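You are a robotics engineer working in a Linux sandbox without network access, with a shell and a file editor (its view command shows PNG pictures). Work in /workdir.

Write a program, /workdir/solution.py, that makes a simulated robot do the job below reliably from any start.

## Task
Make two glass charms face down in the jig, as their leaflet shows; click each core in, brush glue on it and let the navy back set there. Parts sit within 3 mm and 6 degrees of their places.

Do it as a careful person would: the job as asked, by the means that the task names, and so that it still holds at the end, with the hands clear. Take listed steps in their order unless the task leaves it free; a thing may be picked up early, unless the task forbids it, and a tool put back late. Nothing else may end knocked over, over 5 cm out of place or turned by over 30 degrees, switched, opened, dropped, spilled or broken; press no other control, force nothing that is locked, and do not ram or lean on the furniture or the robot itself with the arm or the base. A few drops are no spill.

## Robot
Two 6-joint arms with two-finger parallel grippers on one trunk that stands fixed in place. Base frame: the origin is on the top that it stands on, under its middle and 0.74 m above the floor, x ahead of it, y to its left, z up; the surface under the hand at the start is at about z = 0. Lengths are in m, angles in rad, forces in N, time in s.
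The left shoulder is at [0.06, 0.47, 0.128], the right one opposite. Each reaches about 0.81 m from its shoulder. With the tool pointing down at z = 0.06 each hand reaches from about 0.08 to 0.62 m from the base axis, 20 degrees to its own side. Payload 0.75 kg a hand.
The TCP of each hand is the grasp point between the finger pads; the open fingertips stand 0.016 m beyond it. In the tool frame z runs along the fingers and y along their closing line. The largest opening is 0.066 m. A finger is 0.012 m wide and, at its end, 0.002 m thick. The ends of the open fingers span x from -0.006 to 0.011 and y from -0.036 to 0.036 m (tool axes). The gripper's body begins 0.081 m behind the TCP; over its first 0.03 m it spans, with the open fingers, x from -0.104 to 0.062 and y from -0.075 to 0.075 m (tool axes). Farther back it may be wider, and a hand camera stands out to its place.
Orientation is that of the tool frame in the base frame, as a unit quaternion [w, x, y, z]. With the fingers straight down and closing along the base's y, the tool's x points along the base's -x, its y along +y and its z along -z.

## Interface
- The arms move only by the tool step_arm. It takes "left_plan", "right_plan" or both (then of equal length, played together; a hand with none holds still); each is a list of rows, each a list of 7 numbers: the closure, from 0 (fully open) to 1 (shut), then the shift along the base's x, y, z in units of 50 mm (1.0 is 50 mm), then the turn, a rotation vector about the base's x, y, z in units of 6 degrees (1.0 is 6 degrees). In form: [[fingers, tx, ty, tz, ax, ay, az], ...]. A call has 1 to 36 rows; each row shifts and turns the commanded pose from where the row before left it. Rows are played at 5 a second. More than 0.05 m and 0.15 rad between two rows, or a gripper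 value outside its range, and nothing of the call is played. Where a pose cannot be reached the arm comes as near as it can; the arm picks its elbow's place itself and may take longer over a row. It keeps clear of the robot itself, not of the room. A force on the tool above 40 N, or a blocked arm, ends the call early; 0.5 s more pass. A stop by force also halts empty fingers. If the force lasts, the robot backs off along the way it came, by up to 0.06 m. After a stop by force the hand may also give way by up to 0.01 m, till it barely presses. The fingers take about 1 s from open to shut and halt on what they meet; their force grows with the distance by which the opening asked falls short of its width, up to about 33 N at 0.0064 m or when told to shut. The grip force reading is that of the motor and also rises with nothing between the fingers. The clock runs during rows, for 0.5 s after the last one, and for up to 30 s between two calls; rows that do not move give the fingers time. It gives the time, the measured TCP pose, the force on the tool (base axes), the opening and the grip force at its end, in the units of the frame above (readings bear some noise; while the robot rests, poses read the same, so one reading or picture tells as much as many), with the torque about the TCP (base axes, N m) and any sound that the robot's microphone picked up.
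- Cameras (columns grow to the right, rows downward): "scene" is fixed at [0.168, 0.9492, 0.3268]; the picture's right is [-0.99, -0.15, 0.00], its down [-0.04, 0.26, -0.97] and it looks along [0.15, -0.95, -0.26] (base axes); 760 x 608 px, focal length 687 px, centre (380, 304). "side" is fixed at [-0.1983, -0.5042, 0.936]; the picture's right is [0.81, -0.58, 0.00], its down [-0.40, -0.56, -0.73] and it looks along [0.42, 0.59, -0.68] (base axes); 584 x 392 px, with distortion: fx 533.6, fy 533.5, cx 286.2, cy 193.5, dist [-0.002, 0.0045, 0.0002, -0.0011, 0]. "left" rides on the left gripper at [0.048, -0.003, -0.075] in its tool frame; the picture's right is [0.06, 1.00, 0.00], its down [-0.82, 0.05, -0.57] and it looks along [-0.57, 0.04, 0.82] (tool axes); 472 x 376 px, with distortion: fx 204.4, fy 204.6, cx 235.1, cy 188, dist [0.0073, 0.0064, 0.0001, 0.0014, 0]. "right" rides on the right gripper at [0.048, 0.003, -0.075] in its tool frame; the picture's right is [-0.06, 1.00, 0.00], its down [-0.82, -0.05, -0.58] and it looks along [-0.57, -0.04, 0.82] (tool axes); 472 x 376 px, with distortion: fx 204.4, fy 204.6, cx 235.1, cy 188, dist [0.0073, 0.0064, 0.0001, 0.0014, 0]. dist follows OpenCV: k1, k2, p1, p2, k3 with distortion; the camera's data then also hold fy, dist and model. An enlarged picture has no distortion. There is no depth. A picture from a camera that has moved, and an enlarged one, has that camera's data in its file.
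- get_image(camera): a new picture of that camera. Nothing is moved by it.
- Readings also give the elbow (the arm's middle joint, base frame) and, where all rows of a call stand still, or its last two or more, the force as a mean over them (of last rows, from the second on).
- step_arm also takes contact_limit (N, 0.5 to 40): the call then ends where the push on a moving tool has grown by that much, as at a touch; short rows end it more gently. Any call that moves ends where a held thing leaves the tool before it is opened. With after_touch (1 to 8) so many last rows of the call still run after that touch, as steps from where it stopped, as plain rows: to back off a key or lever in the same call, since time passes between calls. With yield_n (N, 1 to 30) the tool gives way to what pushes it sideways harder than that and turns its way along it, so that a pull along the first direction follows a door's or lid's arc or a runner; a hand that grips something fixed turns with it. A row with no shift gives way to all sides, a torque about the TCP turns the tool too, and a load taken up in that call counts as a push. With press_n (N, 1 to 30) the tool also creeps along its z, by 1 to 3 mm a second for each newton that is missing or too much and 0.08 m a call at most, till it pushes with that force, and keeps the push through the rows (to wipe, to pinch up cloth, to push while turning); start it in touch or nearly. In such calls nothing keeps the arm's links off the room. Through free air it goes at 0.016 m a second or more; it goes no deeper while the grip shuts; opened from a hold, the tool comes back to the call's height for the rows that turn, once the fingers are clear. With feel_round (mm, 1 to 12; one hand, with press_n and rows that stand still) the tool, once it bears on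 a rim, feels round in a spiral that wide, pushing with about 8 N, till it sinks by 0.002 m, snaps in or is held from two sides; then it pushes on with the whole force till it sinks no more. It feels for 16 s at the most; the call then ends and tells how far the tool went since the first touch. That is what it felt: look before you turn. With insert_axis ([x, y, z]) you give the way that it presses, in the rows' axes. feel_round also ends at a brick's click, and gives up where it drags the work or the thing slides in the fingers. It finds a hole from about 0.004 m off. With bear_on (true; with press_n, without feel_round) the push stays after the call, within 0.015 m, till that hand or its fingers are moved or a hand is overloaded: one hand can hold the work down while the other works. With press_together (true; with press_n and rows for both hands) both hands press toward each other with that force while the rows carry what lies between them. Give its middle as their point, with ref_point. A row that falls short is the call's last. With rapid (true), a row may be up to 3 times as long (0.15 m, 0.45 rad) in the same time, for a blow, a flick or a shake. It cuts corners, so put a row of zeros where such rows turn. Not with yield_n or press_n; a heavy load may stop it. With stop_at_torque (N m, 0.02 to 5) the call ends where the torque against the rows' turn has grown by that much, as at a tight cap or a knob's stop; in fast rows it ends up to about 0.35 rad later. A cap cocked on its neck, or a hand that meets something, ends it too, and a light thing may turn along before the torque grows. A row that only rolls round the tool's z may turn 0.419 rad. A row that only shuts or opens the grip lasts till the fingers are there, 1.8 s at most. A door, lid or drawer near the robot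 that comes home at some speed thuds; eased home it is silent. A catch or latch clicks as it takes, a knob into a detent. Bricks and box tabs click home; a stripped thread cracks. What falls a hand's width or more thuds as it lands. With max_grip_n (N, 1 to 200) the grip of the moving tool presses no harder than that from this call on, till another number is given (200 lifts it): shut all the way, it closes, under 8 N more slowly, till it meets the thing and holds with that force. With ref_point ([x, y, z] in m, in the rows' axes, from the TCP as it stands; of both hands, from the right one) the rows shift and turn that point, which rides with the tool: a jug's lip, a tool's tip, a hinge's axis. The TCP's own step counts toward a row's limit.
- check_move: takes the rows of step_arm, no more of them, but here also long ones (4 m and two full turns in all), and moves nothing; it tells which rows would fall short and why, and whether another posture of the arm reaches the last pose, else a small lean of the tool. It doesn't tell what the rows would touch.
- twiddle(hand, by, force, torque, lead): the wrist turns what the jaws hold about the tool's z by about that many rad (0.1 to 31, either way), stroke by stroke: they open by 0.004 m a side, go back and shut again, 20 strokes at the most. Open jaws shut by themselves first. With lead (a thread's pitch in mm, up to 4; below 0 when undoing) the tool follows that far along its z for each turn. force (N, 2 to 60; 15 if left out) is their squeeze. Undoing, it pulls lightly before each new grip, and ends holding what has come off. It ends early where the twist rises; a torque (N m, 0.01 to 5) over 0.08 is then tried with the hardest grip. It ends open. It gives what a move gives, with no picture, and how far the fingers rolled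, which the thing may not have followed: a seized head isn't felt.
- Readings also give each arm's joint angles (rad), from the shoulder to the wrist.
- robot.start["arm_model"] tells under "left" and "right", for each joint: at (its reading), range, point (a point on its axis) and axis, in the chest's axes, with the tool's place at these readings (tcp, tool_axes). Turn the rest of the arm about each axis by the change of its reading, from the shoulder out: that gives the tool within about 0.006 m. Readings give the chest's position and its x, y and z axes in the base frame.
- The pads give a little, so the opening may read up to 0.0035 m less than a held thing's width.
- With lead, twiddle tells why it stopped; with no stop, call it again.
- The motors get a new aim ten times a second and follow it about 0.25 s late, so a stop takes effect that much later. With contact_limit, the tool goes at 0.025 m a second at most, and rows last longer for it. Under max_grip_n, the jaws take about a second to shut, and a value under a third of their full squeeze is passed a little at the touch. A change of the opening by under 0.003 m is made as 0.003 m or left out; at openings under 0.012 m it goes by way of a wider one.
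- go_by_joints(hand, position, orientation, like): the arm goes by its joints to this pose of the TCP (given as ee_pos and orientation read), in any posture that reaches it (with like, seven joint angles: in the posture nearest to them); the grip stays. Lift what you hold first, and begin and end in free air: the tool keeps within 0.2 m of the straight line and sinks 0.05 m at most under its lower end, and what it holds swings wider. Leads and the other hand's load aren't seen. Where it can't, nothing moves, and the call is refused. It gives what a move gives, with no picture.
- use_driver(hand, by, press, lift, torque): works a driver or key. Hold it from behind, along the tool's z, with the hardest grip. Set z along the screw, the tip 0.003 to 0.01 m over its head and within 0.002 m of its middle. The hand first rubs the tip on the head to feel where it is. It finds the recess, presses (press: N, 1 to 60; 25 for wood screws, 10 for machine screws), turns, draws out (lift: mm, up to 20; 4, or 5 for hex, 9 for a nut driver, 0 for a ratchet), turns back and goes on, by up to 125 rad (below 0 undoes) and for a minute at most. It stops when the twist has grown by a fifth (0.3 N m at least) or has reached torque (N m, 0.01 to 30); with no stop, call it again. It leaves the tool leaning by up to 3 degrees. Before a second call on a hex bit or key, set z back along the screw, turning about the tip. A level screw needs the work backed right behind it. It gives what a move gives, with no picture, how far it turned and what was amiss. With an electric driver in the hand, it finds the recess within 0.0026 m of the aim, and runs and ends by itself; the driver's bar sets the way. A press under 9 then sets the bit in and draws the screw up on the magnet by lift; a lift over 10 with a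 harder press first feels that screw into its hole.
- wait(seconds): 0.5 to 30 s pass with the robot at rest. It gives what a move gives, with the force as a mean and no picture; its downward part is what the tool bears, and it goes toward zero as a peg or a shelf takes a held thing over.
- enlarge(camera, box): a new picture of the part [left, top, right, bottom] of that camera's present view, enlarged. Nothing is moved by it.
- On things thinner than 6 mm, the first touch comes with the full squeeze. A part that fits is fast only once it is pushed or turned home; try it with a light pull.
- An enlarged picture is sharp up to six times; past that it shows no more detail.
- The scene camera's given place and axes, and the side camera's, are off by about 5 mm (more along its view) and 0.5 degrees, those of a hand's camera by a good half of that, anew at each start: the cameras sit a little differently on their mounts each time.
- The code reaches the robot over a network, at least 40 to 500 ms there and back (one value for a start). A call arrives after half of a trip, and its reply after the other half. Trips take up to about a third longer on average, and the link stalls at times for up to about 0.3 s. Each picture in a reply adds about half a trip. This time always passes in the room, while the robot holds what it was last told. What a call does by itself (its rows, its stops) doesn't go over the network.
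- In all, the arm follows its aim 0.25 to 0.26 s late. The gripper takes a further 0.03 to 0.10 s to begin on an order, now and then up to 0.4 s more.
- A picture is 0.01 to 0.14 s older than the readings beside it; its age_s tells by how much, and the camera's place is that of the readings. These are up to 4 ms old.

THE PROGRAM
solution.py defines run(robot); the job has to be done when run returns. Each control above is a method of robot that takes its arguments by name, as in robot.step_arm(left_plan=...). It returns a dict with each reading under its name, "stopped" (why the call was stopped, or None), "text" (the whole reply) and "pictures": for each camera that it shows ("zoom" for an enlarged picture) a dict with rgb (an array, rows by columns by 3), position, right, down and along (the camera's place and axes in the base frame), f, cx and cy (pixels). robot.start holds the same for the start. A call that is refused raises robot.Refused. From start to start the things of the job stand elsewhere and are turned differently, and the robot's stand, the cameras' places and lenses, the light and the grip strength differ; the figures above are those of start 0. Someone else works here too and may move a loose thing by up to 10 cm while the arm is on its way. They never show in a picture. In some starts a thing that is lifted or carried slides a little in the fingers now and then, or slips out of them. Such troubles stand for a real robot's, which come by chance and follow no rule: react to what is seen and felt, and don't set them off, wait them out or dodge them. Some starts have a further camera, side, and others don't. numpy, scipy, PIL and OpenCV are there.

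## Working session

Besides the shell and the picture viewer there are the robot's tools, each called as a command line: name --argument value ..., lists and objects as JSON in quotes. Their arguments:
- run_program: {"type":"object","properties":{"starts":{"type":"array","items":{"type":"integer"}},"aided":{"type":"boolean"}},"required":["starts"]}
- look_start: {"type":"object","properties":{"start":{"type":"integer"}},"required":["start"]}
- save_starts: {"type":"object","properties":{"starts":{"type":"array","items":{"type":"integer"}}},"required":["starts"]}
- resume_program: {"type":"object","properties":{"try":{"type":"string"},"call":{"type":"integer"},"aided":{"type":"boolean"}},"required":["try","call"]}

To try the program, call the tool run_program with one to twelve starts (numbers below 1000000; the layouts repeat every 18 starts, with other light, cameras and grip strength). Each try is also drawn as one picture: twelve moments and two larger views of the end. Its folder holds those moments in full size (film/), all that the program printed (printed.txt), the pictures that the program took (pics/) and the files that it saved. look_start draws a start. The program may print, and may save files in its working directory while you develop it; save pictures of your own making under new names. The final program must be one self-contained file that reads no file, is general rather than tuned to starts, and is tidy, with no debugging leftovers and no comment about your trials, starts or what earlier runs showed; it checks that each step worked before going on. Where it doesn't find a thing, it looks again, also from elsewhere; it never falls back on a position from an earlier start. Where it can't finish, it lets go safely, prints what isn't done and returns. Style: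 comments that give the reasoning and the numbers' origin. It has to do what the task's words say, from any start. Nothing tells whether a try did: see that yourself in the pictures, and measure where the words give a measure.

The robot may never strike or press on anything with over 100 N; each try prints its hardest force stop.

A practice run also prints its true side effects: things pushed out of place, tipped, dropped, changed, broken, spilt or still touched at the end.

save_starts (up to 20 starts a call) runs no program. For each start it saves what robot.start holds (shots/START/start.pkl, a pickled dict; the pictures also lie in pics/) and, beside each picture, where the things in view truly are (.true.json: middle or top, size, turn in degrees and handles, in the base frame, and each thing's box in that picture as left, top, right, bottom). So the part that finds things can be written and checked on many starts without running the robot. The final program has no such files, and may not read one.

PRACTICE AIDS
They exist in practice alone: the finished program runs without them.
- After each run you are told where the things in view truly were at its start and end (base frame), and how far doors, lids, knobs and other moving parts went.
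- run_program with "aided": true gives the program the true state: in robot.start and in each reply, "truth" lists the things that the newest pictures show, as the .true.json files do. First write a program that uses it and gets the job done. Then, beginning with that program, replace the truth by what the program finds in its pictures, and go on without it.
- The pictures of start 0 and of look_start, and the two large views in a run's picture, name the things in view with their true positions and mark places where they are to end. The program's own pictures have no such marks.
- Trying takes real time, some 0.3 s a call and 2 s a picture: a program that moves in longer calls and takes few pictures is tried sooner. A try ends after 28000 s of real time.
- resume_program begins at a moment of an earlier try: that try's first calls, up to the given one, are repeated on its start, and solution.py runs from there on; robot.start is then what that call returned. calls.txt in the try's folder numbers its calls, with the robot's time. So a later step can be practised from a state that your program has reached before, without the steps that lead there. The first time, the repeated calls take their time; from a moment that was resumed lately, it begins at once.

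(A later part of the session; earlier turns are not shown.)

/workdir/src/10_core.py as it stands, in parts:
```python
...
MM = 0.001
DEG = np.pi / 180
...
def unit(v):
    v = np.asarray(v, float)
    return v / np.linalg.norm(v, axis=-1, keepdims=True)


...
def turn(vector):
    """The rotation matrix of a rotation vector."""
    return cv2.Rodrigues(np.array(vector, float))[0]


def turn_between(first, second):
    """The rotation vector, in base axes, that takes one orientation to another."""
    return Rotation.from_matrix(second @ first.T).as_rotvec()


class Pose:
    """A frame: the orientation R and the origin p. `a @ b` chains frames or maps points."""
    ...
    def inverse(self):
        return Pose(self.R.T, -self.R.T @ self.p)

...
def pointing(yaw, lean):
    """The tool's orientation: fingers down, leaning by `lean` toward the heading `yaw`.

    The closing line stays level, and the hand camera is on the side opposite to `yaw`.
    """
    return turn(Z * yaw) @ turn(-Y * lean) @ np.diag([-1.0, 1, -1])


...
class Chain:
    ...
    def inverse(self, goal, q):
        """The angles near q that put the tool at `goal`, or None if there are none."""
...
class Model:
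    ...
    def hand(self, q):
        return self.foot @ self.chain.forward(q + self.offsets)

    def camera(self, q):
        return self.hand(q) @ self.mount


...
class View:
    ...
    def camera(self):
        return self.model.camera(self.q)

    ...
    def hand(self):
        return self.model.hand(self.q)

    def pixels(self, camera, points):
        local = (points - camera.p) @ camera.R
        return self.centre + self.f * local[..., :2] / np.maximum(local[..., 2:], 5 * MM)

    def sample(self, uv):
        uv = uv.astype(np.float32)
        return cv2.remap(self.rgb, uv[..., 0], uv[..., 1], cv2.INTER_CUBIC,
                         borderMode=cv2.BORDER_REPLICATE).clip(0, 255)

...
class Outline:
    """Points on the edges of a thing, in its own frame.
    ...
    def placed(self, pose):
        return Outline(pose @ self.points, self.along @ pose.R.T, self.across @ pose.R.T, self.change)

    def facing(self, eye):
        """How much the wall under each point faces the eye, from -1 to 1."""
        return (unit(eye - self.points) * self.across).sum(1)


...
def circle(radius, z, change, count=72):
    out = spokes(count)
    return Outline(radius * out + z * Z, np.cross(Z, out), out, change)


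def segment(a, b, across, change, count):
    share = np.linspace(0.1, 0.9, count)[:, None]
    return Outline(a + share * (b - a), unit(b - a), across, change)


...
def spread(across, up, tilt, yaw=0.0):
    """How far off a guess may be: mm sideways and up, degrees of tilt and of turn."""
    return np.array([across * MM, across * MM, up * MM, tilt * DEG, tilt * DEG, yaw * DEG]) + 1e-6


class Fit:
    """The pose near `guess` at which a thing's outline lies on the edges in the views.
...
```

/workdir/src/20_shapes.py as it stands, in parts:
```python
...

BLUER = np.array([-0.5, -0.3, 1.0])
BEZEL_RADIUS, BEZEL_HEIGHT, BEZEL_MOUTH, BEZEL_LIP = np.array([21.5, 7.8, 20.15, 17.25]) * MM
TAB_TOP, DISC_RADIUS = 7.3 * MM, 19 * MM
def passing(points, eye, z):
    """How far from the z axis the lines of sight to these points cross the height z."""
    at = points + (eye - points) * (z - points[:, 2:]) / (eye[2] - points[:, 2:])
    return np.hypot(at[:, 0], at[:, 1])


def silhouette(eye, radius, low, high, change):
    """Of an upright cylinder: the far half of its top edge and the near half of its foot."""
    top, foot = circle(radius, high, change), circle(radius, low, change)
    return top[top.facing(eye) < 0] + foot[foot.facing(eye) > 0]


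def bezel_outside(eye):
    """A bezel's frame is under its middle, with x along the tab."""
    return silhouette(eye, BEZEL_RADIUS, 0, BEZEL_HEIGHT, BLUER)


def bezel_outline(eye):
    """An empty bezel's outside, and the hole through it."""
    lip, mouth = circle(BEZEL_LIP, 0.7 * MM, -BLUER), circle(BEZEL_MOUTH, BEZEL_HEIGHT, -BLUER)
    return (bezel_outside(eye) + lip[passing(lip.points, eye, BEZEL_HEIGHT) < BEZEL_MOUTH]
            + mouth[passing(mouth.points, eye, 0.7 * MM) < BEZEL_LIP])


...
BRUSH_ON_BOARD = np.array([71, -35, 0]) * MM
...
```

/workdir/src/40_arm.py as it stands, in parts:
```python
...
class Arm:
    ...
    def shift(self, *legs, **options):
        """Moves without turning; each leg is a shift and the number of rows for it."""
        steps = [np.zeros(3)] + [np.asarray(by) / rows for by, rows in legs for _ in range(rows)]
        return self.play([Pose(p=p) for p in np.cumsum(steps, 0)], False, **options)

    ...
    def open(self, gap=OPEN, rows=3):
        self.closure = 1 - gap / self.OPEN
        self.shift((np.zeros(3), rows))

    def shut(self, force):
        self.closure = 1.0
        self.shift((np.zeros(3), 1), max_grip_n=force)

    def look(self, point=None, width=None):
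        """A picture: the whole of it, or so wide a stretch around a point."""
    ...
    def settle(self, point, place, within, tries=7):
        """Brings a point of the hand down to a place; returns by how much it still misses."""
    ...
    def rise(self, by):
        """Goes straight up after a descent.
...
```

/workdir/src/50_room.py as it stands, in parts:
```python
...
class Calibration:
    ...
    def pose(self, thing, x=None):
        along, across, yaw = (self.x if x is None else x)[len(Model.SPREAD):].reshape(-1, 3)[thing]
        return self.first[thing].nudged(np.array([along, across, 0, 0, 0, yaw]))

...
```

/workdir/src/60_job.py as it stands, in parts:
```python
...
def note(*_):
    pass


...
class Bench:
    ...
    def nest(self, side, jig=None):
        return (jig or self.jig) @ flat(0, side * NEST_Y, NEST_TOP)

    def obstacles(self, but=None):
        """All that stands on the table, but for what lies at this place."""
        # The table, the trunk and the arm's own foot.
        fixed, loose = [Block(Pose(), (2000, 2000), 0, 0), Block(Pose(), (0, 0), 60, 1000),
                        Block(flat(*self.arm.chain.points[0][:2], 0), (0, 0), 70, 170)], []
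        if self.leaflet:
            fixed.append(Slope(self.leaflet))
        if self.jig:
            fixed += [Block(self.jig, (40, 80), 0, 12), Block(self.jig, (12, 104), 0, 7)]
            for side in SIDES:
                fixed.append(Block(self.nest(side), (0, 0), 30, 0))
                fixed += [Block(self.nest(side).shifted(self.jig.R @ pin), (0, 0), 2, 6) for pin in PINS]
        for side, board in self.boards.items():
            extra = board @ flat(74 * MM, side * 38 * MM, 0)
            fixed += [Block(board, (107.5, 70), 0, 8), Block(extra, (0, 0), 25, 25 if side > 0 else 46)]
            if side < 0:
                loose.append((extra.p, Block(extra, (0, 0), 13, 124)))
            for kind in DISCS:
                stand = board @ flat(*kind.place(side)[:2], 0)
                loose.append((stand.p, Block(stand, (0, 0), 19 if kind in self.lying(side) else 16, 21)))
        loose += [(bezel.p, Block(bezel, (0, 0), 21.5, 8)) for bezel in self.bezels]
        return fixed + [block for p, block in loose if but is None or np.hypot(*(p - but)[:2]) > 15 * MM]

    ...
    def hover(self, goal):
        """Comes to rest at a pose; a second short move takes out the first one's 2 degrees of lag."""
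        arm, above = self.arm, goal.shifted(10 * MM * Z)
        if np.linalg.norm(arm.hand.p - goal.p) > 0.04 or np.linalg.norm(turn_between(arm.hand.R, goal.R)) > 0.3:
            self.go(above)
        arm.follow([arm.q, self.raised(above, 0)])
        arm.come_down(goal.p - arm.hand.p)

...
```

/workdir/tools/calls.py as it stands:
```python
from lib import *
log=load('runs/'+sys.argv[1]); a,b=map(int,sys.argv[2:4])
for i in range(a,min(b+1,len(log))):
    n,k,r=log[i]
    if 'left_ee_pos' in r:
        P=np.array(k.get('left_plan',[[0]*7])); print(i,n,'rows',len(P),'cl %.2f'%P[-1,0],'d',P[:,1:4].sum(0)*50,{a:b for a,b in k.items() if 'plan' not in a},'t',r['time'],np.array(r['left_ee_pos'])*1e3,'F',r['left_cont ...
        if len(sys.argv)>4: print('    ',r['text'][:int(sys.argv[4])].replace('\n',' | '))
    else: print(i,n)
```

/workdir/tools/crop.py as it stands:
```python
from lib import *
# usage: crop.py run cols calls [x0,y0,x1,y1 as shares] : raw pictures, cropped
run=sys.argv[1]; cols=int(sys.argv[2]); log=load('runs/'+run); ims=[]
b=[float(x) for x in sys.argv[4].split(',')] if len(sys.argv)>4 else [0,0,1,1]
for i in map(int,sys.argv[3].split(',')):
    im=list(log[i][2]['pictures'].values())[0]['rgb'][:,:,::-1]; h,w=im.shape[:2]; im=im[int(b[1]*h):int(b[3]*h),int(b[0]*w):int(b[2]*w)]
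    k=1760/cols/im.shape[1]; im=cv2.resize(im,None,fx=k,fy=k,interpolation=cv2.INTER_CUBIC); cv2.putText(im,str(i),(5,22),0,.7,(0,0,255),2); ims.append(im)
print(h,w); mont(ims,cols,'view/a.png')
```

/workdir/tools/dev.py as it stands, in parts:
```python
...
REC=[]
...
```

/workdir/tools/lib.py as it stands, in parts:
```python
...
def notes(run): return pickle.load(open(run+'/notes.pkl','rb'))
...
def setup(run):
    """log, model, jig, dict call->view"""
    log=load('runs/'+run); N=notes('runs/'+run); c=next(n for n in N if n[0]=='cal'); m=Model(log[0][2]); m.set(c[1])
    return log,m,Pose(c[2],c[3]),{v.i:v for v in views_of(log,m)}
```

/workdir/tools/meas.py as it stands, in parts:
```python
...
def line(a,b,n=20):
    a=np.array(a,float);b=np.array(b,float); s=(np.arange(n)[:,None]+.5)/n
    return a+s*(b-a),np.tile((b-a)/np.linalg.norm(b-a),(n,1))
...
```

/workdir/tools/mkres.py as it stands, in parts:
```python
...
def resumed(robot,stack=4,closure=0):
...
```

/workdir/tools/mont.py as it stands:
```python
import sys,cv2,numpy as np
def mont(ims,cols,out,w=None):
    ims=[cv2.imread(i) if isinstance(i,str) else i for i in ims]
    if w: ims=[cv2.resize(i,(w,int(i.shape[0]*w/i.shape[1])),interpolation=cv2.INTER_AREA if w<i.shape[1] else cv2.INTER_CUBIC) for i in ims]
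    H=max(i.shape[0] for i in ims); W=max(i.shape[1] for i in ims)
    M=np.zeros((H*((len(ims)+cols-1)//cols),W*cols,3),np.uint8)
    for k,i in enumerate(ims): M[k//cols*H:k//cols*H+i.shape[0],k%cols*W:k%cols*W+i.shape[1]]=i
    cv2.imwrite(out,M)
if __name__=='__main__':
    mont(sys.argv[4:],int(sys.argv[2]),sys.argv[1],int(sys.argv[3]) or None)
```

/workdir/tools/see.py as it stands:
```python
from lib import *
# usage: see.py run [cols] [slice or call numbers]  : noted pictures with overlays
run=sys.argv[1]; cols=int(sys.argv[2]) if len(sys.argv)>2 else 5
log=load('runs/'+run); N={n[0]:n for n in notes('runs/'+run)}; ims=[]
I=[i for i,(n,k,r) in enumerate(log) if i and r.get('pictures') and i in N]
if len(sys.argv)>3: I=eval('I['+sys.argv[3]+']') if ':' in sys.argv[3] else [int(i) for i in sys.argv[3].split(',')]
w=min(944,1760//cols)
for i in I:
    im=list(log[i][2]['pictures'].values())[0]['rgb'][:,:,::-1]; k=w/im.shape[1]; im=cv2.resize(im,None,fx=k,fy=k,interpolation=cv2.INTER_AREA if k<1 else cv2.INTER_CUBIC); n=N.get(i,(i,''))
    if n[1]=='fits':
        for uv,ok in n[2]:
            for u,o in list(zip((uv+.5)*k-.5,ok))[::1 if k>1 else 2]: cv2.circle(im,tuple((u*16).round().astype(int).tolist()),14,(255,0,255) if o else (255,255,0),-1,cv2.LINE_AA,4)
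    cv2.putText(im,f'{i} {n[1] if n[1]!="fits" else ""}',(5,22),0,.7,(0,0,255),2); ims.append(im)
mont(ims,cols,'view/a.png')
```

resume_program --try "020_start15" --call 242 --aided true

```text
start 15: the program ran to its end; ended at 673 s after 41 calls; force stops 0; side effects: brush glue is still touched; picture: runs/022_start15/film.png
truly, at the start (base frame, m): brass bezel middle [0.417, 0.176, 0.004], turned 149.0 degrees; glass cabochon middle [0.22, 0.432, 0.018], turned -110.0 degrees; picture disc middle [0.27, 0.339, 0.019], turned -110.0 degrees; navy card back middle [0.338, 0.314, 0.019], turned -110.0 degrees; brass bezel middle [0.148, 0.194, 0.004], turned -136.0 degrees; glass cabochon middle [0.228, -0.063, 0.018], turned -100.0 degrees; picture disc middle [0.319, -0.008, 0.019], turned -100.0 degrees; navy card back middle [0.39, -0.02, 0.019], turned -100.0 degrees; inked core middle [0.295, 0.404, 0.02], turned -110.0 degrees; inked core middle [0.307, -0.077, 0.02], turned -100.0 degrees; album page middle [0.375, -0.463, 0.017], turned -90.0 degrees; album page middle [0.375, -0.551, 0.017], turned -90.0 degrees; album front cover middle [0.375, -0.375, 0.018], turned -90.0 degrees; album leaflet middle [0.559, -0.375, 0.133], turned -90.0 degrees; page board middle [0.375, -0.375, 0.008], turned -90.0 degrees; nut board middle [0.245, -0.525, 0.004], turned -90.0 degrees
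truly, at the end (base frame, m): brass bezel middle [0.294, 0.12, 0.024], turned -90.0 degrees; picture disc middle [0.284, 0.2, 0.024], turned -91.0 degrees; navy card back middle [0.338, 0.314, 0.019], turned -110.0 degrees; brass bezel middle [0.294, 0.2, 0.024], turned -92.0 degrees; picture disc middle [0.284, 0.12, 0.024], turned -91.0 degrees; navy card back middle [0.39, -0.02, 0.019], turned -100.0 degrees; inked core middle [0.284, 0.2, 0.026], turned -91.0 degrees; inked core middle [0.284, 0.12, 0.026], turned -90.0 degrees; brush glue middle [0.285, 0.2, 0.103], turned -91.0 degrees; album page middle [0.375, -0.463, 0.017], turned -90.0 degrees; left layer board middle [0.278, 0.373, 0.009], turned -110.0 degrees; album page middle [0.375, -0.551, 0.017], turned -90.0 degrees; album front cover middle [0.375, -0.375, 0.018], turned -90.0 degrees; sample charm middle [0.364, 0.379, 0.014], turned -110.0 degrees; album leaflet middle [0.559, -0.375, 0.133], turned -90.0 degrees; page board middle [0.375, -0.375, 0.008], turned -90.0 degrees
[-0.28 -0.44 -0.72] 0.9347826086956522
miss [-0.45  0.23  0.7 ]
0.0145
   T [([0.371, -0.088, 0.068], 0, [0.014, 0.122])]
rose [ 2.6  -2.02 62.17] [ 0.2  1.9 -6.3]
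   T [([0.373, -0.09, 0.131], 0, [0.077, 0.185])]
tip [46.14 -0.   45.99]
miss [ 0.2   0.94 -0.2 ]
0 [-0.89 -0.6   1.69] [-0.5  2.4  5.1] []
   T [([0.285, 0.2, 0.084], 1, [0.03, 0.138])]
1 [-0.78 -1.02  1.51] [1.8 0.1 5.9] []
   T [([0.285, 0.2, 0.084], 1, [0.029, 0.138])]
2 [-1.04 -1.45  0.39] [1.6 0.8 5.8] []
   T [([0.285, 0.2, 0.082], 1, [0.028, 0.136])]
3 [-0.97 -2.15 -0.11] [2.3 1.2 8.1] []
   T [([0.285, 0.2, 0.082], 1, [0.028, 0.136])]
4 [-0.84 -2.   -0.12] [1.6 0.6 7.4] []
   T [([0.285, 0.199, 0.082], 1, [0.028, 0.136])]
5 [-0.24 -2.61 -0.11] [0.6 1.9 8.6] []
   T [([0.285, 0.199, 0.082], 1, [0.028, 0.136])]
6 [ 0.27 -4.08  0.  ] [ 2.5  1.6 10.3] []
   T [([0.286, 0.198, 0.082], 2, [0.027, 0.136])]
10 [ 5.64  1.97 -0.99] [-2.8 -0.8  2.8] []
-20 [-4.39 -9.96 -0.77] [2.7 1.8 7.4] []
10 [-2.39 -6.56 -1.78] [-2.3  0.3  3.1] []
   T [([0.285, 0.2, 0.103], 3, [0.049, 0.158])]
   T [([0.284, 0.2, 0.026], 0, [0.025, 0.028]), ([0.284, 0.12, 0.026], 0, [0.025, 0.028])]
```

```bash
cd /workdir && python tools/see.py 022_start15 4
```

```text
(no output)
```

View /workdir/view/a.png

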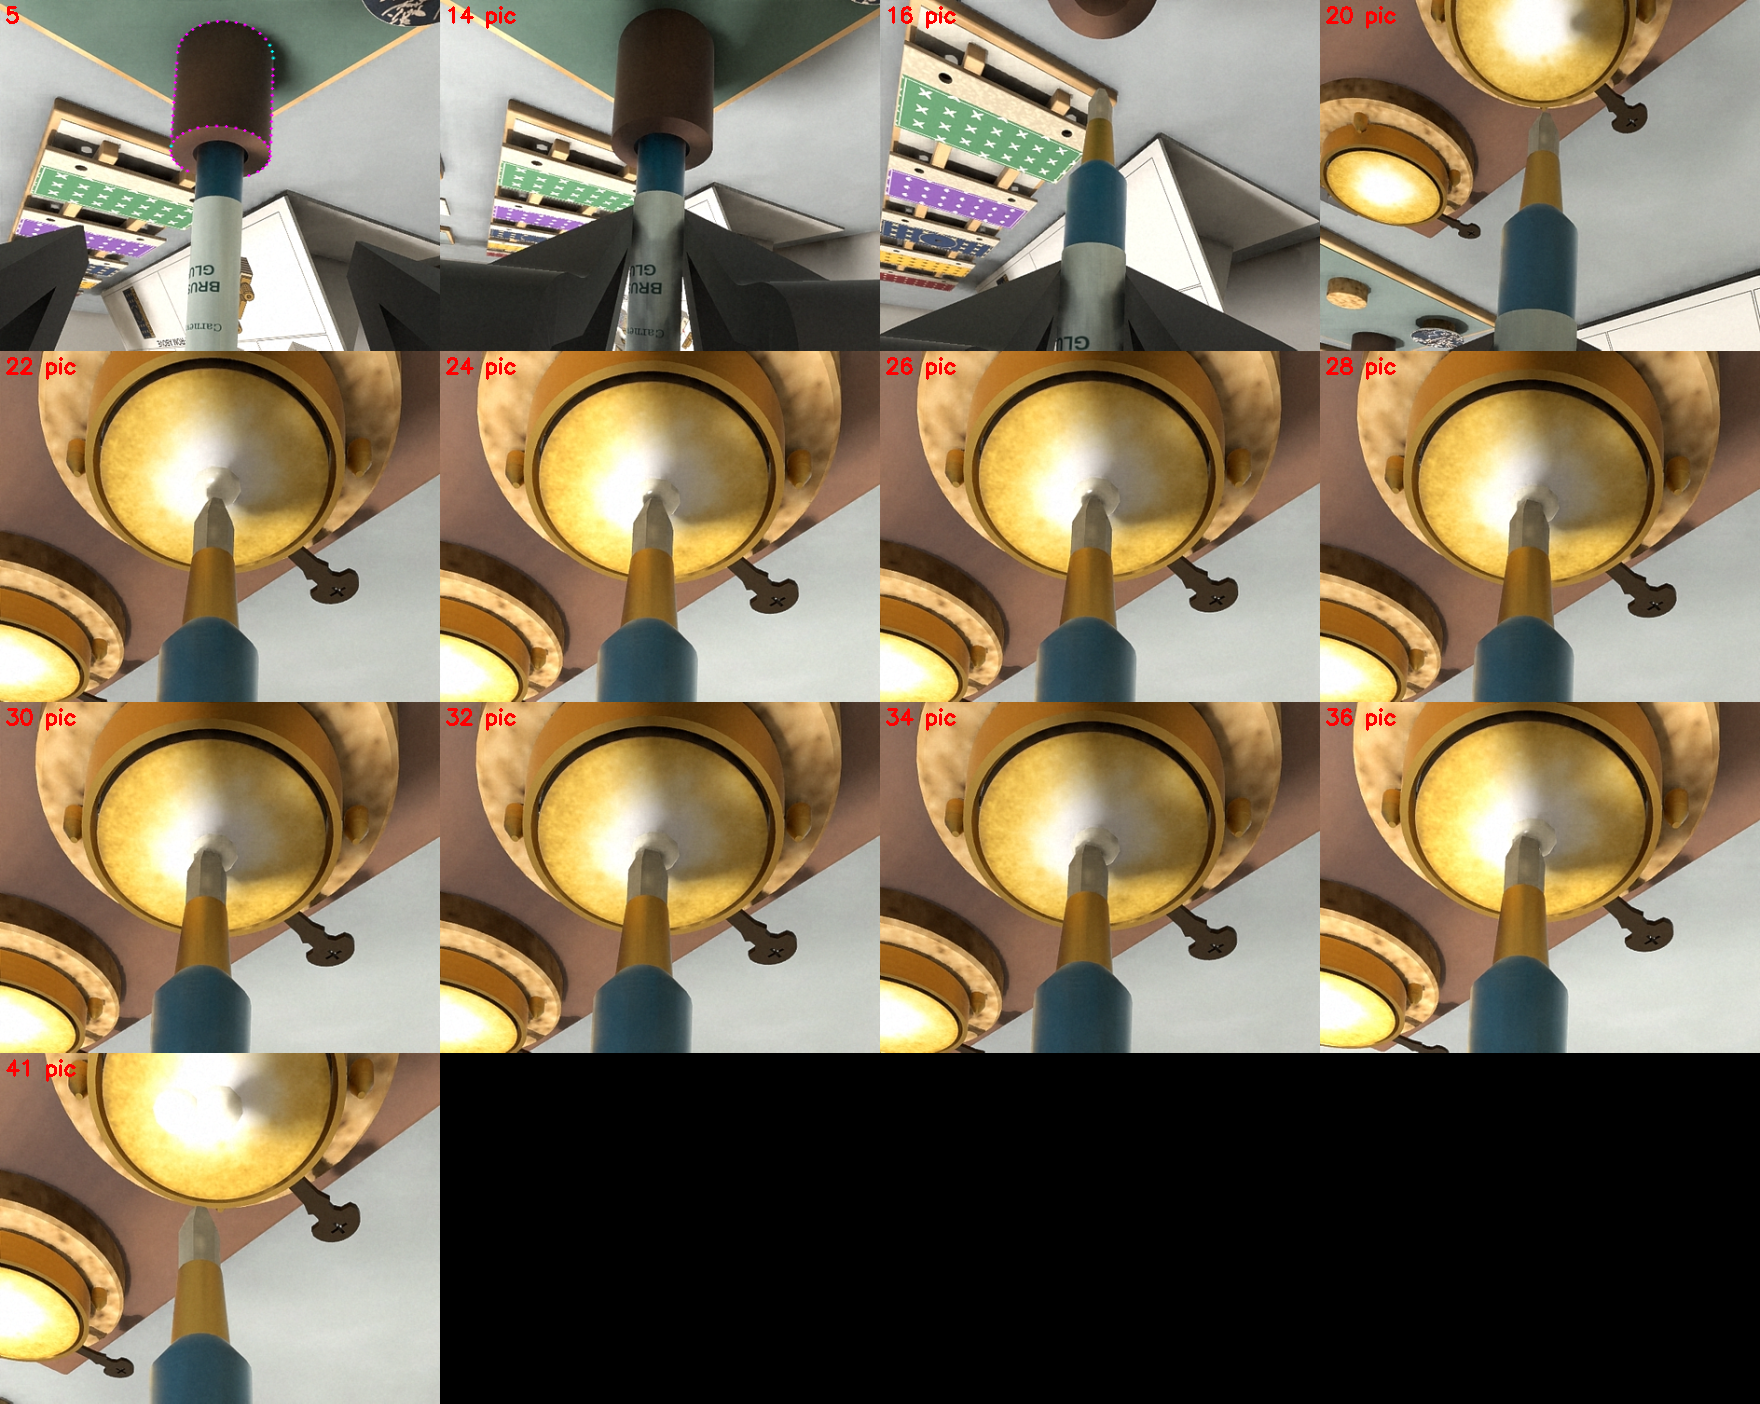

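```bash
cd /workdir && python tools/crop.py 022_start15 3 20,22,30,36,41,14 .15,0,.85,.75; python tools/calls.py 022_start15 17 23; ls runs/022_start15/film
```

```text
376 472
17 step_arm rows 19 cl 1.00 d [-90.4 289.8 -14.9] {} t 633.7 [285.7 205.1 166.5] F [-1.9, -0.6, 5.7] 0.0145 16.7  
18 step_arm rows 2 cl 1.00 d [  2.2   1.2 -36.6] {} t 635.0 [287.7 206.5 131. ] F [0.2, -0.4, 5.6] 0.0145 17.1  
19 step_arm rows 17 cl 1.00 d [  0.2  -0.2 -11.1] {} t 639.3 [289.6 207.4 117.9] F [1.9, -0.7, 5.1] 0.0145 16.7  
20 enlarge
21 step_arm rows 17 cl 1.00 d [ -1.1  -1.  -19.9] {} t 644.0 [289.1 206.3  98.2] F [2.3, 0.9, 5.7] 0.0145 16.4  
22 enlarge
23 step_arm rows 6 cl 1.00 d [ 0.   0.  -1.2] {} t 646.6 [288.7 206.5  96.7] F [-0.5, 2.4, 5.1] 0.0145 17.4  
00_585s.png
01_585s.png
02_618s.png
03_618s.png
04_618s.png
05_618s.png
06_652s.png
07_652s.png
08_652s.png
09_652s.png
10_673s.png
11_673s.png
```

View /workdir/view/a.png

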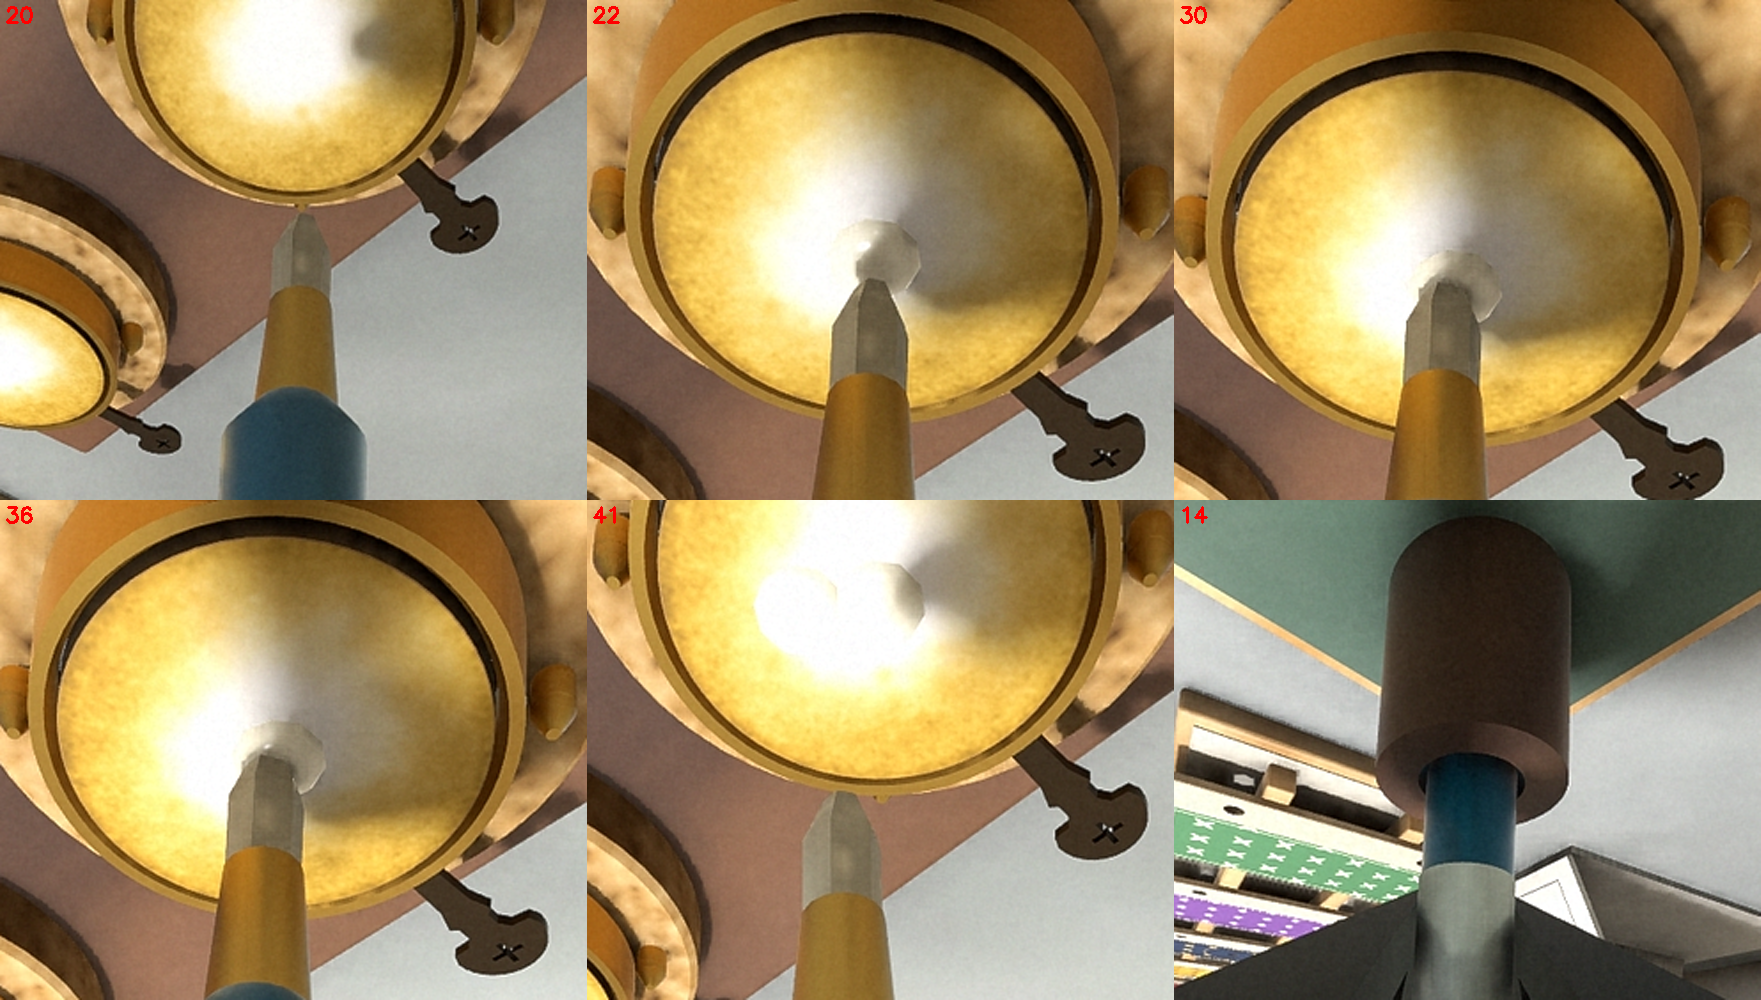

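```bash
cd /workdir && cat > tools/t13.py <<'E'
from lib import *
log,m,jig,V=setup('022_start15'); S=next(n[1] for n in notes('runs/022_start15') if n[0]=='state'); b=Pose(np.array(S['boards'][-1][0]),S['boards'][-1][1]); g=b@Pose(p=BRUSH_ON_BOARD); ims=[]
f=Fit([V[5],V[14]],holder_outline,g,spread(3,.5,.2)); held=V[14].hand.inverse()@f.pose; print(held.p*1e3); held.p[1]=0
for i in(14,16,20,22):
    v=V[i]; P=v.hand@held; e=P.inverse()@v.camera.p; u=unit(e*[1,1,0]); w=np.cross(Z,u); print(e*1e3)
    # rectified on the plane through the axis that faces the eye
    zs=np.arange(8,80,.1); ys=np.arange(-12,12,.1); pts=(zs[:,None,None]*Z+ys[None,:,None]*w)*MM
    im=np.ascontiguousarray(v.sample(v.pixels(v.camera,P@pts)).astype(np.uint8)[:,:,::-1])
    for z in range(10,80,5): cv2.line(im,(0,(z-8)*10),(25,(z-8)*10),(0,0,255)); cv2.putText(im,str(z),(0,(z-8)*10-2),0,.35,(0,0,255))
    for y in range(-10,11,2): cv2.line(im,((y+12)*10,0),((y+12)*10,12),(0,0,255))
    ims.append(cv2.resize(im,None,fx=1.5,fy=1.5))
mont(ims,4,'view/a.png')
E
python tools/t13.py
```

```text
[56.74  0.1  55.07]
[-58.64  68.64  97.82]
[-58.64  68.64  97.82]
[-58.64  68.64  97.82]
[-58.64  68.64  97.82]
```

View /workdir/view/a.png

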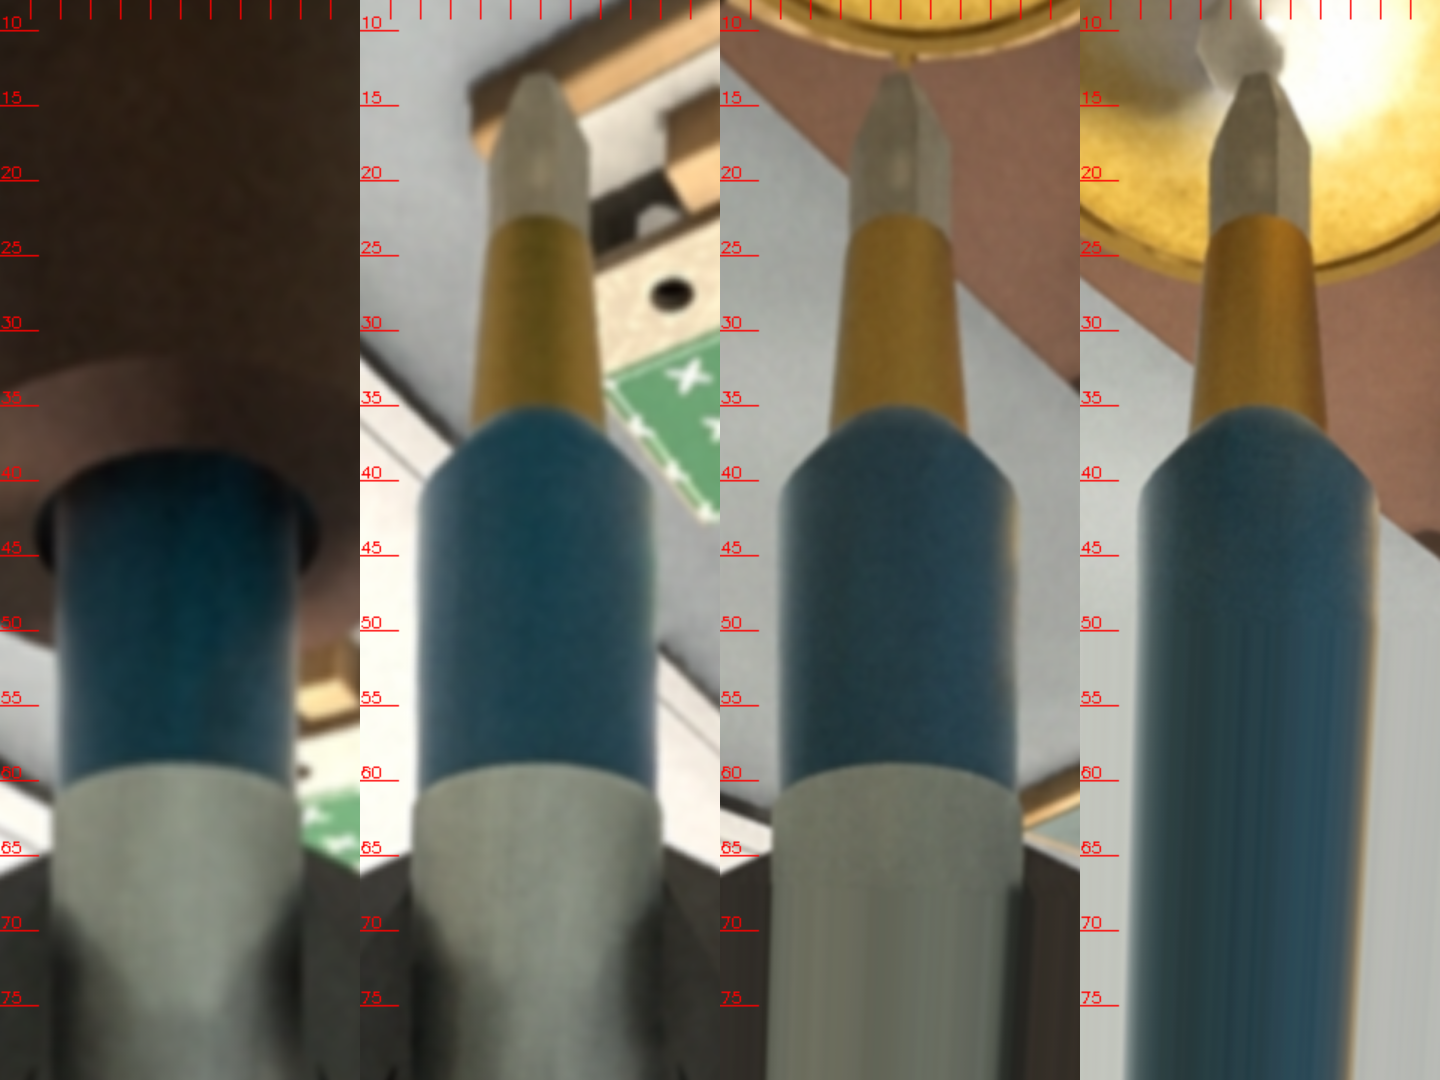

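```bash
cd /workdir && python - <<'E'
p='src/20_shapes.py'; s=open(p).read()
i=s.index('BRUSH_ON_BOARD')
s=s[:i]+'''# The brush and its holder share a frame while it stands there: on the table under their middle.
BRUSH_ON_BOARD = Pose(p=np.array([71, -35, 0]) * MM)
BRUSH_RADIUS, BRUSH_TIP, BRUSH_TOP, HOLDER_RADIUS, HOLDER_TOP = np.array([8, 14, 122, 17, 44]) * MM


def flanks(eye, low, high):
    """The two straight edges of an upright cylinder or cone; its ends are (radius, height)."""
    angle, half = np.arctan2(eye[1], eye[0]), np.arccos(low[0] / np.hypot(eye[0], eye[1]))
    left, right = (segment(low[0] * out + low[1] * Z, high[0] * out + high[1] * Z, out, 0, 24)
                   for out in (turn(Z * (angle + half)) @ X, turn(Z * (angle - half)) @ X))
    return left + right


def band(eye, radius, z, change):
    """The near half of a ring at which an upright cylinder changes colour, going up."""
    ring = circle(radius, z, change, 48)
    ring = ring[ring.facing(eye) > 0.3]
    return Outline(ring.points, ring.along, Z, change)


def holder_outline(eye):
    foot, top = circle(HOLDER_RADIUS, 8 * MM, [-0.2, 1, 0.8]), circle(HOLDER_RADIUS, HOLDER_TOP, 0)
    sight = unit((top.points - eye)[:, :2])
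    beside_brush = np.abs(sight[:, 0] * eye[1] - sight[:, 1] * eye[0]) > BRUSH_RADIUS + 1.5 * MM
    return (foot[foot.facing(eye) > 0] + top[beside_brush | (top.facing(eye) > 0)]
            + flanks(eye, (HOLDER_RADIUS, 8 * MM), (HOLDER_RADIUS, HOLDER_TOP)))


def standing_brush_outline(eye):
    """The blue handle with its pale label."""
    return (flanks(eye, (8.1 * MM, HOLDER_TOP), (8.1 * MM, BRUSH_TOP))
            + band(eye, 8.15 * MM, 62.1 * MM, [1, 0.6, 0.3]))


def held_brush_outline(eye):
    """Below the fingers: the label's end, the blue handle, the golden ferrule and the grey bristles."""
    bristles, ferrule, neck, shoulder, label = np.array(
        [[3.35, 18.2], [3.45, 25.1], [4.5, 38.1], [7.95, 41.5], [8.05, 62.1]]) * MM
    return (flanks(eye, bristles, ferrule) + flanks(eye, ferrule, neck) + flanks(eye, shoulder, label)
            + band(eye, *ferrule, [0.2, 0, -1]) + band(eye, *neck, [-1, -0.3, 0.7]) + band(eye, *label, [1, 0.6, 0.3]))
'''
s=s.replace('''def bezel_outside(eye):
    """A bezel's frame is under its middle, with x along the tab."""
    return silhouette(eye, BEZEL_RADIUS, 0, BEZEL_HEIGHT, BLUER)


def bezel_outline(eye):
    """An empty bezel's outside, and the hole through it."""
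    lip, mouth = circle(BEZEL_LIP, 0.7 * MM, -BLUER), circle(BEZEL_MOUTH, BEZEL_HEIGHT, -BLUER)
    return (bezel_outside(eye) + lip[passing(lip.points, eye, BEZEL_HEIGHT) < BEZEL_MOUTH]
            + mouth[passing(mouth.points, eye, 0.7 * MM) < BEZEL_LIP])
''','''def rim_outline(eye):
    """Both edges of a bezel's top. Its frame is under its middle, with x along the tab.

    Polished brass is brighter or darker than its surroundings as the light falls.
    """
    return circle(BEZEL_RADIUS, BEZEL_HEIGHT, 0, 96) + circle(BEZEL_MOUTH, BEZEL_HEIGHT, 0, 96)


def bezel_outline(eye):
    """An empty bezel's top, its foot and the hole through it."""
    foot, lip = circle(BEZEL_RADIUS, 0, 0), circle(BEZEL_LIP, 1.2 * MM, 0)
    return (rim_outline(eye) + foot[passing(foot.points, eye, BEZEL_HEIGHT) > BEZEL_RADIUS + 0.5 * MM]
            + lip[passing(lip.points, eye, BEZEL_HEIGHT) < BEZEL_MOUTH - 0.5 * MM])
''').replace("BLUER = np.array([-0.5, -0.3, 1.0])\n","").replace("[21.5, 7.8, 20.15, 17.25]","[21.5, 7.8, 20.12, 17.2]")
open(p,'w').write(s)
p='src/70_steps.py'; s=open(p).read()
s=s.replace('bezel_outside','rim_outline')
s+='''
    def take_brush(self):
        arm, guess = self.arm, self.boards[-1] @ BRUSH_ON_BOARD
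        away = guess.p - arm.chain.points[0]
        R = pointing(np.arctan2(away[1], away[0]), 45 * DEG)
        point, ahead = np.array([3, 0, 4]) * MM, unit(R[:, 2] * [1, 1, 0])
        self.hover(Pose(R, guess @ (95 * MM * Z) - R @ point - 40 * MM * ahead))
        view = arm.look(guess @ (60 * MM * Z), 0.13)
        holder = Fit([view], holder_outline, guess, spread(3, 0.5, 0.2))
        brush = Fit([view], standing_brush_outline, holder.pose, spread(0.7, 0.3, 1.5))
        note('fits', holder, brush)
        print('holder', (holder.pose.p - guess.p) * 1e3, holder.support, brush.support, brush.pose.slant / DEG)
        arm.open(50 * MM, 1)
        arm.shift((40 * MM * ahead, 4))
        arm.settle(point, brush.pose @ (75 * MM * Z), np.ones(3) * 1.5 * MM)
        arm.shut(20)
        self.holder, self.held = holder.pose, arm.hand.inverse() @ brush.pose
        self.held.p[1] = 0
        self.tool_at_holder = arm.hand.R
        arm.rise(50 * MM)
        self.load = self.held @ (np.linspace(BRUSH_TIP, BRUSH_TOP, 12)[:, None] * Z)

    def fit_brush(self, view):
        arm = self.arm
        grip = Pose(p=75 * MM * Z)
        fit = Fit([view], lambda eye: held_brush_outline(grip @ eye).placed(grip.inverse()), arm.hand @ self.held @ grip,
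                  np.array([1.5 * MM, 0.15 * MM, 1.5 * MM, 0.3 * DEG, 2 * DEG, 0.3 * DEG]), arm.hand.R)
        new = arm.hand.inverse() @ fit.pose @ grip.inverse()
        print('   brush tip moved', (new @ (BRUSH_TIP * Z) - self.held @ (BRUSH_TIP * Z)) * 1e3, round(fit.support, 2))
        self.held = new
        return fit

    def glue(self, side, offsets=(5.5, -5.5), length=17):
        arm, core = self.arm, self.nest(side) @ (8 * MM * Z)
        away = unit((core - arm.chain.points[0]) * [1, 1, 0])
        R = pointing(np.arctan2(away[1], away[0]), 45 * DEG)
        tip = self.held @ (BRUSH_TIP * Z)
        self.hover(Pose(R, core + 20 * MM * Z - R @ tip))
        view = arm.look(core + 18 * MM * Z, 0.11)
        bezel = Fit([view], rim_outline, self.nest(side), spread(1, 0.5, 0))
        note('fits', bezel, self.fit_brush(view))
        print('   bezel', (bezel.pose.p - self.nest(side).p) * 1e3, bezel.support)
        tip, core, sideways = self.held @ (BRUSH_TIP * Z), bezel.pose @ (8 * MM * Z), np.cross(Z, away)
        for offset in offsets:
            miss = arm.settle(tip, core + (offset * away + length / 2 * sideways + Z) * MM, np.array([2, 2, 1]) * MM)
            arm.shift((-length * MM * sideways, 10))
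            print('   stroke', miss * 1e3, (arm.hand @ tip - core) * 1e3, arm.reply['time'])
            arm.rise(20 * MM)
        arm.look(core, 0.06)
        note('pic')

    def return_brush(self):
        arm, tip = self.arm, self.held @ (BRUSH_TIP * Z)
        R = turn(turn_between(self.tool_at_holder @ self.held.R, self.holder.R) * [1, 1, 0]) @ self.tool_at_holder
        self.hover(Pose(R, self.holder @ ((HOLDER_TOP + 12 * MM) * Z) - R @ tip))
        view = arm.look(self.holder @ (50 * MM * Z), 0.14)
        holder = Fit([view], holder_outline, self.holder, spread(3, 0.5, 0.2))
        note('fits', holder, self.fit_brush(view))
        print('holder', (holder.pose.p - self.holder.p) * 1e3, holder.support)
        shoulder = self.held @ (40 * MM * Z)
        miss = arm.settle(shoulder, holder.pose @ ((HOLDER_TOP + 4 * MM) * Z), np.array([0.8, 0.8, 2]) * MM)
        arm.shift((-(7 * MM - miss[2]) * Z, 10))
        print('   miss', miss * 1e3, (arm.hand @ shoulder - holder.pose.p) * 1e3, (arm.hand @ self.held).slant / DEG, arm.force)
        arm.open(50 * MM, 1)
        self.load = np.zeros((0, 3))
        ahead = unit(arm.hand.R[:, 2] * [1, 1, 0])
        arm.shift((20 * MM * Z - 45 * MM * ahead, 5))
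        view = arm.look(holder.pose @ (60 * MM * Z), 0.13)
        brush = Fit([view], standing_brush_outline, holder.pose, spread(0.7, 0.3, 1.5))
        note('fits', brush)
        print('   back', brush.support, brush.pose.slant / DEG)
'''
open(p,'w').write(s)
p='src/60_job.py'; s=open(p).read()
s=s.replace('''            if side < 0:
                loose''','''            if side < 0 and not len(self.load):
                loose''')
open(p,'w').write(s)
E
cat >> tools/dev.py <<'E'
def tell(name):
    print('   T',[(t['centre'],t['yaw'],t['tilt'],t['foot_top_z']) for t in REC[0].log[-1][2].get('truth',[]) if name in t['name']])
E
cat > exp/b3.py <<'E'
def experiment(robot):
    J=resumed(robot,4,1); arm=J.arm; arm.open()
    J.take_brush(); J.glue(1); J.glue(-1); J.return_brush(); tell('brush'); print(arm.reply['time'],len(robot.log)-1)
    arm.open(); mid=J.jig@(28*MM*Z); J.hover(Pose(pointing(-.8,0),mid+.06*Z))
    for i in range(10):
        arm.look(mid,.1); note('pic'); r=robot.wait(seconds=30); print(r['time'],r['text'].split('chest axes')[1].split('\n')[1:])
E
python tools/mkres.py 020_start15 exp/b3.py >/dev/null
```

```text
(no output)
```

resume_program --try "020_start15" --call 242 --aided true

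```text
start 15: the program ran to its end; ended at 667 s after 30 calls; force stops 0; side effects: brush glue is still touched; picture: runs/023_start15/film.png
truly, at the start (base frame, m): brass bezel middle [0.417, 0.176, 0.004], turned 149.0 degrees; glass cabochon middle [0.22, 0.432, 0.018], turned -110.0 degrees; picture disc middle [0.27, 0.339, 0.019], turned -110.0 degrees; navy card back middle [0.338, 0.314, 0.019], turned -110.0 degrees; brass bezel middle [0.148, 0.194, 0.004], turned -136.0 degrees; glass cabochon middle [0.228, -0.063, 0.018], turned -100.0 degrees; picture disc middle [0.319, -0.008, 0.019], turned -100.0 degrees; navy card back middle [0.39, -0.02, 0.019], turned -100.0 degrees; inked core middle [0.295, 0.404, 0.02], turned -110.0 degrees; inked core middle [0.307, -0.077, 0.02], turned -100.0 degrees; album page middle [0.375, -0.463, 0.017], turned -90.0 degrees; album page middle [0.375, -0.551, 0.017], turned -90.0 degrees; album front cover middle [0.375, -0.375, 0.018], turned -90.0 degrees; album leaflet middle [0.559, -0.375, 0.133], turned -90.0 degrees; page board middle [0.375, -0.375, 0.008], turned -90.0 degrees; nut board middle [0.245, -0.525, 0.004], turned -90.0 degrees
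truly, at the end (base frame, m): brass bezel middle [0.294, 0.12, 0.024], turned -90.0 degrees; navy card back middle [0.338, 0.314, 0.019], turned -110.0 degrees; brass bezel middle [0.294, 0.2, 0.024], turned -92.0 degrees; picture disc middle [0.284, 0.12, 0.024], turned -91.0 degrees; navy card back middle [0.39, -0.02, 0.019], turned -100.0 degrees; inked core middle [0.284, 0.2, 0.026], turned -91.0 degrees; inked core middle [0.284, 0.12, 0.026], turned -90.0 degrees; brush glue middle [0.274, 0.204, 0.09], turned -90.0 degrees; album page middle [0.375, -0.463, 0.017], turned -90.0 degrees; left layer board middle [0.278, 0.373, 0.009], turned -110.0 degrees; album page middle [0.375, -0.551, 0.017], turned -90.0 degrees; album front cover middle [0.375, -0.375, 0.018], turned -90.0 degrees; sample charm middle [0.364, 0.379, 0.014], turned -110.0 degrees; album leaflet middle [0.559, -0.375, 0.133], turned -90.0 degrees; page board middle [0.375, -0.375, 0.008], turned -90.0 degrees; nut board middle [0.245, -0.525, 0.004], turned -90.0 degrees
holder [-0.23 -0.51 -0.73] 0.9420289855072463 0.8636363636363636 0.9038122611107084
   brush tip moved [1.18 1.2  1.47] 0.96
   bezel [-1.84  0.28 -0.33] 0.7053571428571429
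   stroke [ 0.46 -0.81 -0.11] [ -2.06 -10.21   0.01] 647.4
Traceback (most recent call last):
  File "solution.py", line 1291, in run
    try: experiment(rec)
         ~~~~~~~~~~^^^^^
  File "solution.py", line 1320, in experiment
    J.take_brush(); J.glue(1); J.glue(-1); J.return_brush(); tell('brush'); print(arm.reply['time'],len(robot.log)-1)
                    ~~~~~~^^^
  File "solution.py", line 1249, in glue
    print('   stroke', miss * 1e3, (arm.hand @ tip - core) * 1e3, arm.reply['time'])
                                    ^^^^^^^^
  File "solution.py", line 697, in hand
    return self.model.hand(self.q)
           ~~~~~~~~~~~~~~~^^^^^^^^
  File "solution.py", line 158, in hand
    return self.foot @ self.chain.forward(q + self.offsets)
                                          ~~^~~~~~~~~~~~~~
TypeError: unsupported operand type(s) for +: 'NoneType' and 'float'
```

```bash
cd /workdir && python tools/see.py 023_start15 5
```

```text
(no output)
```

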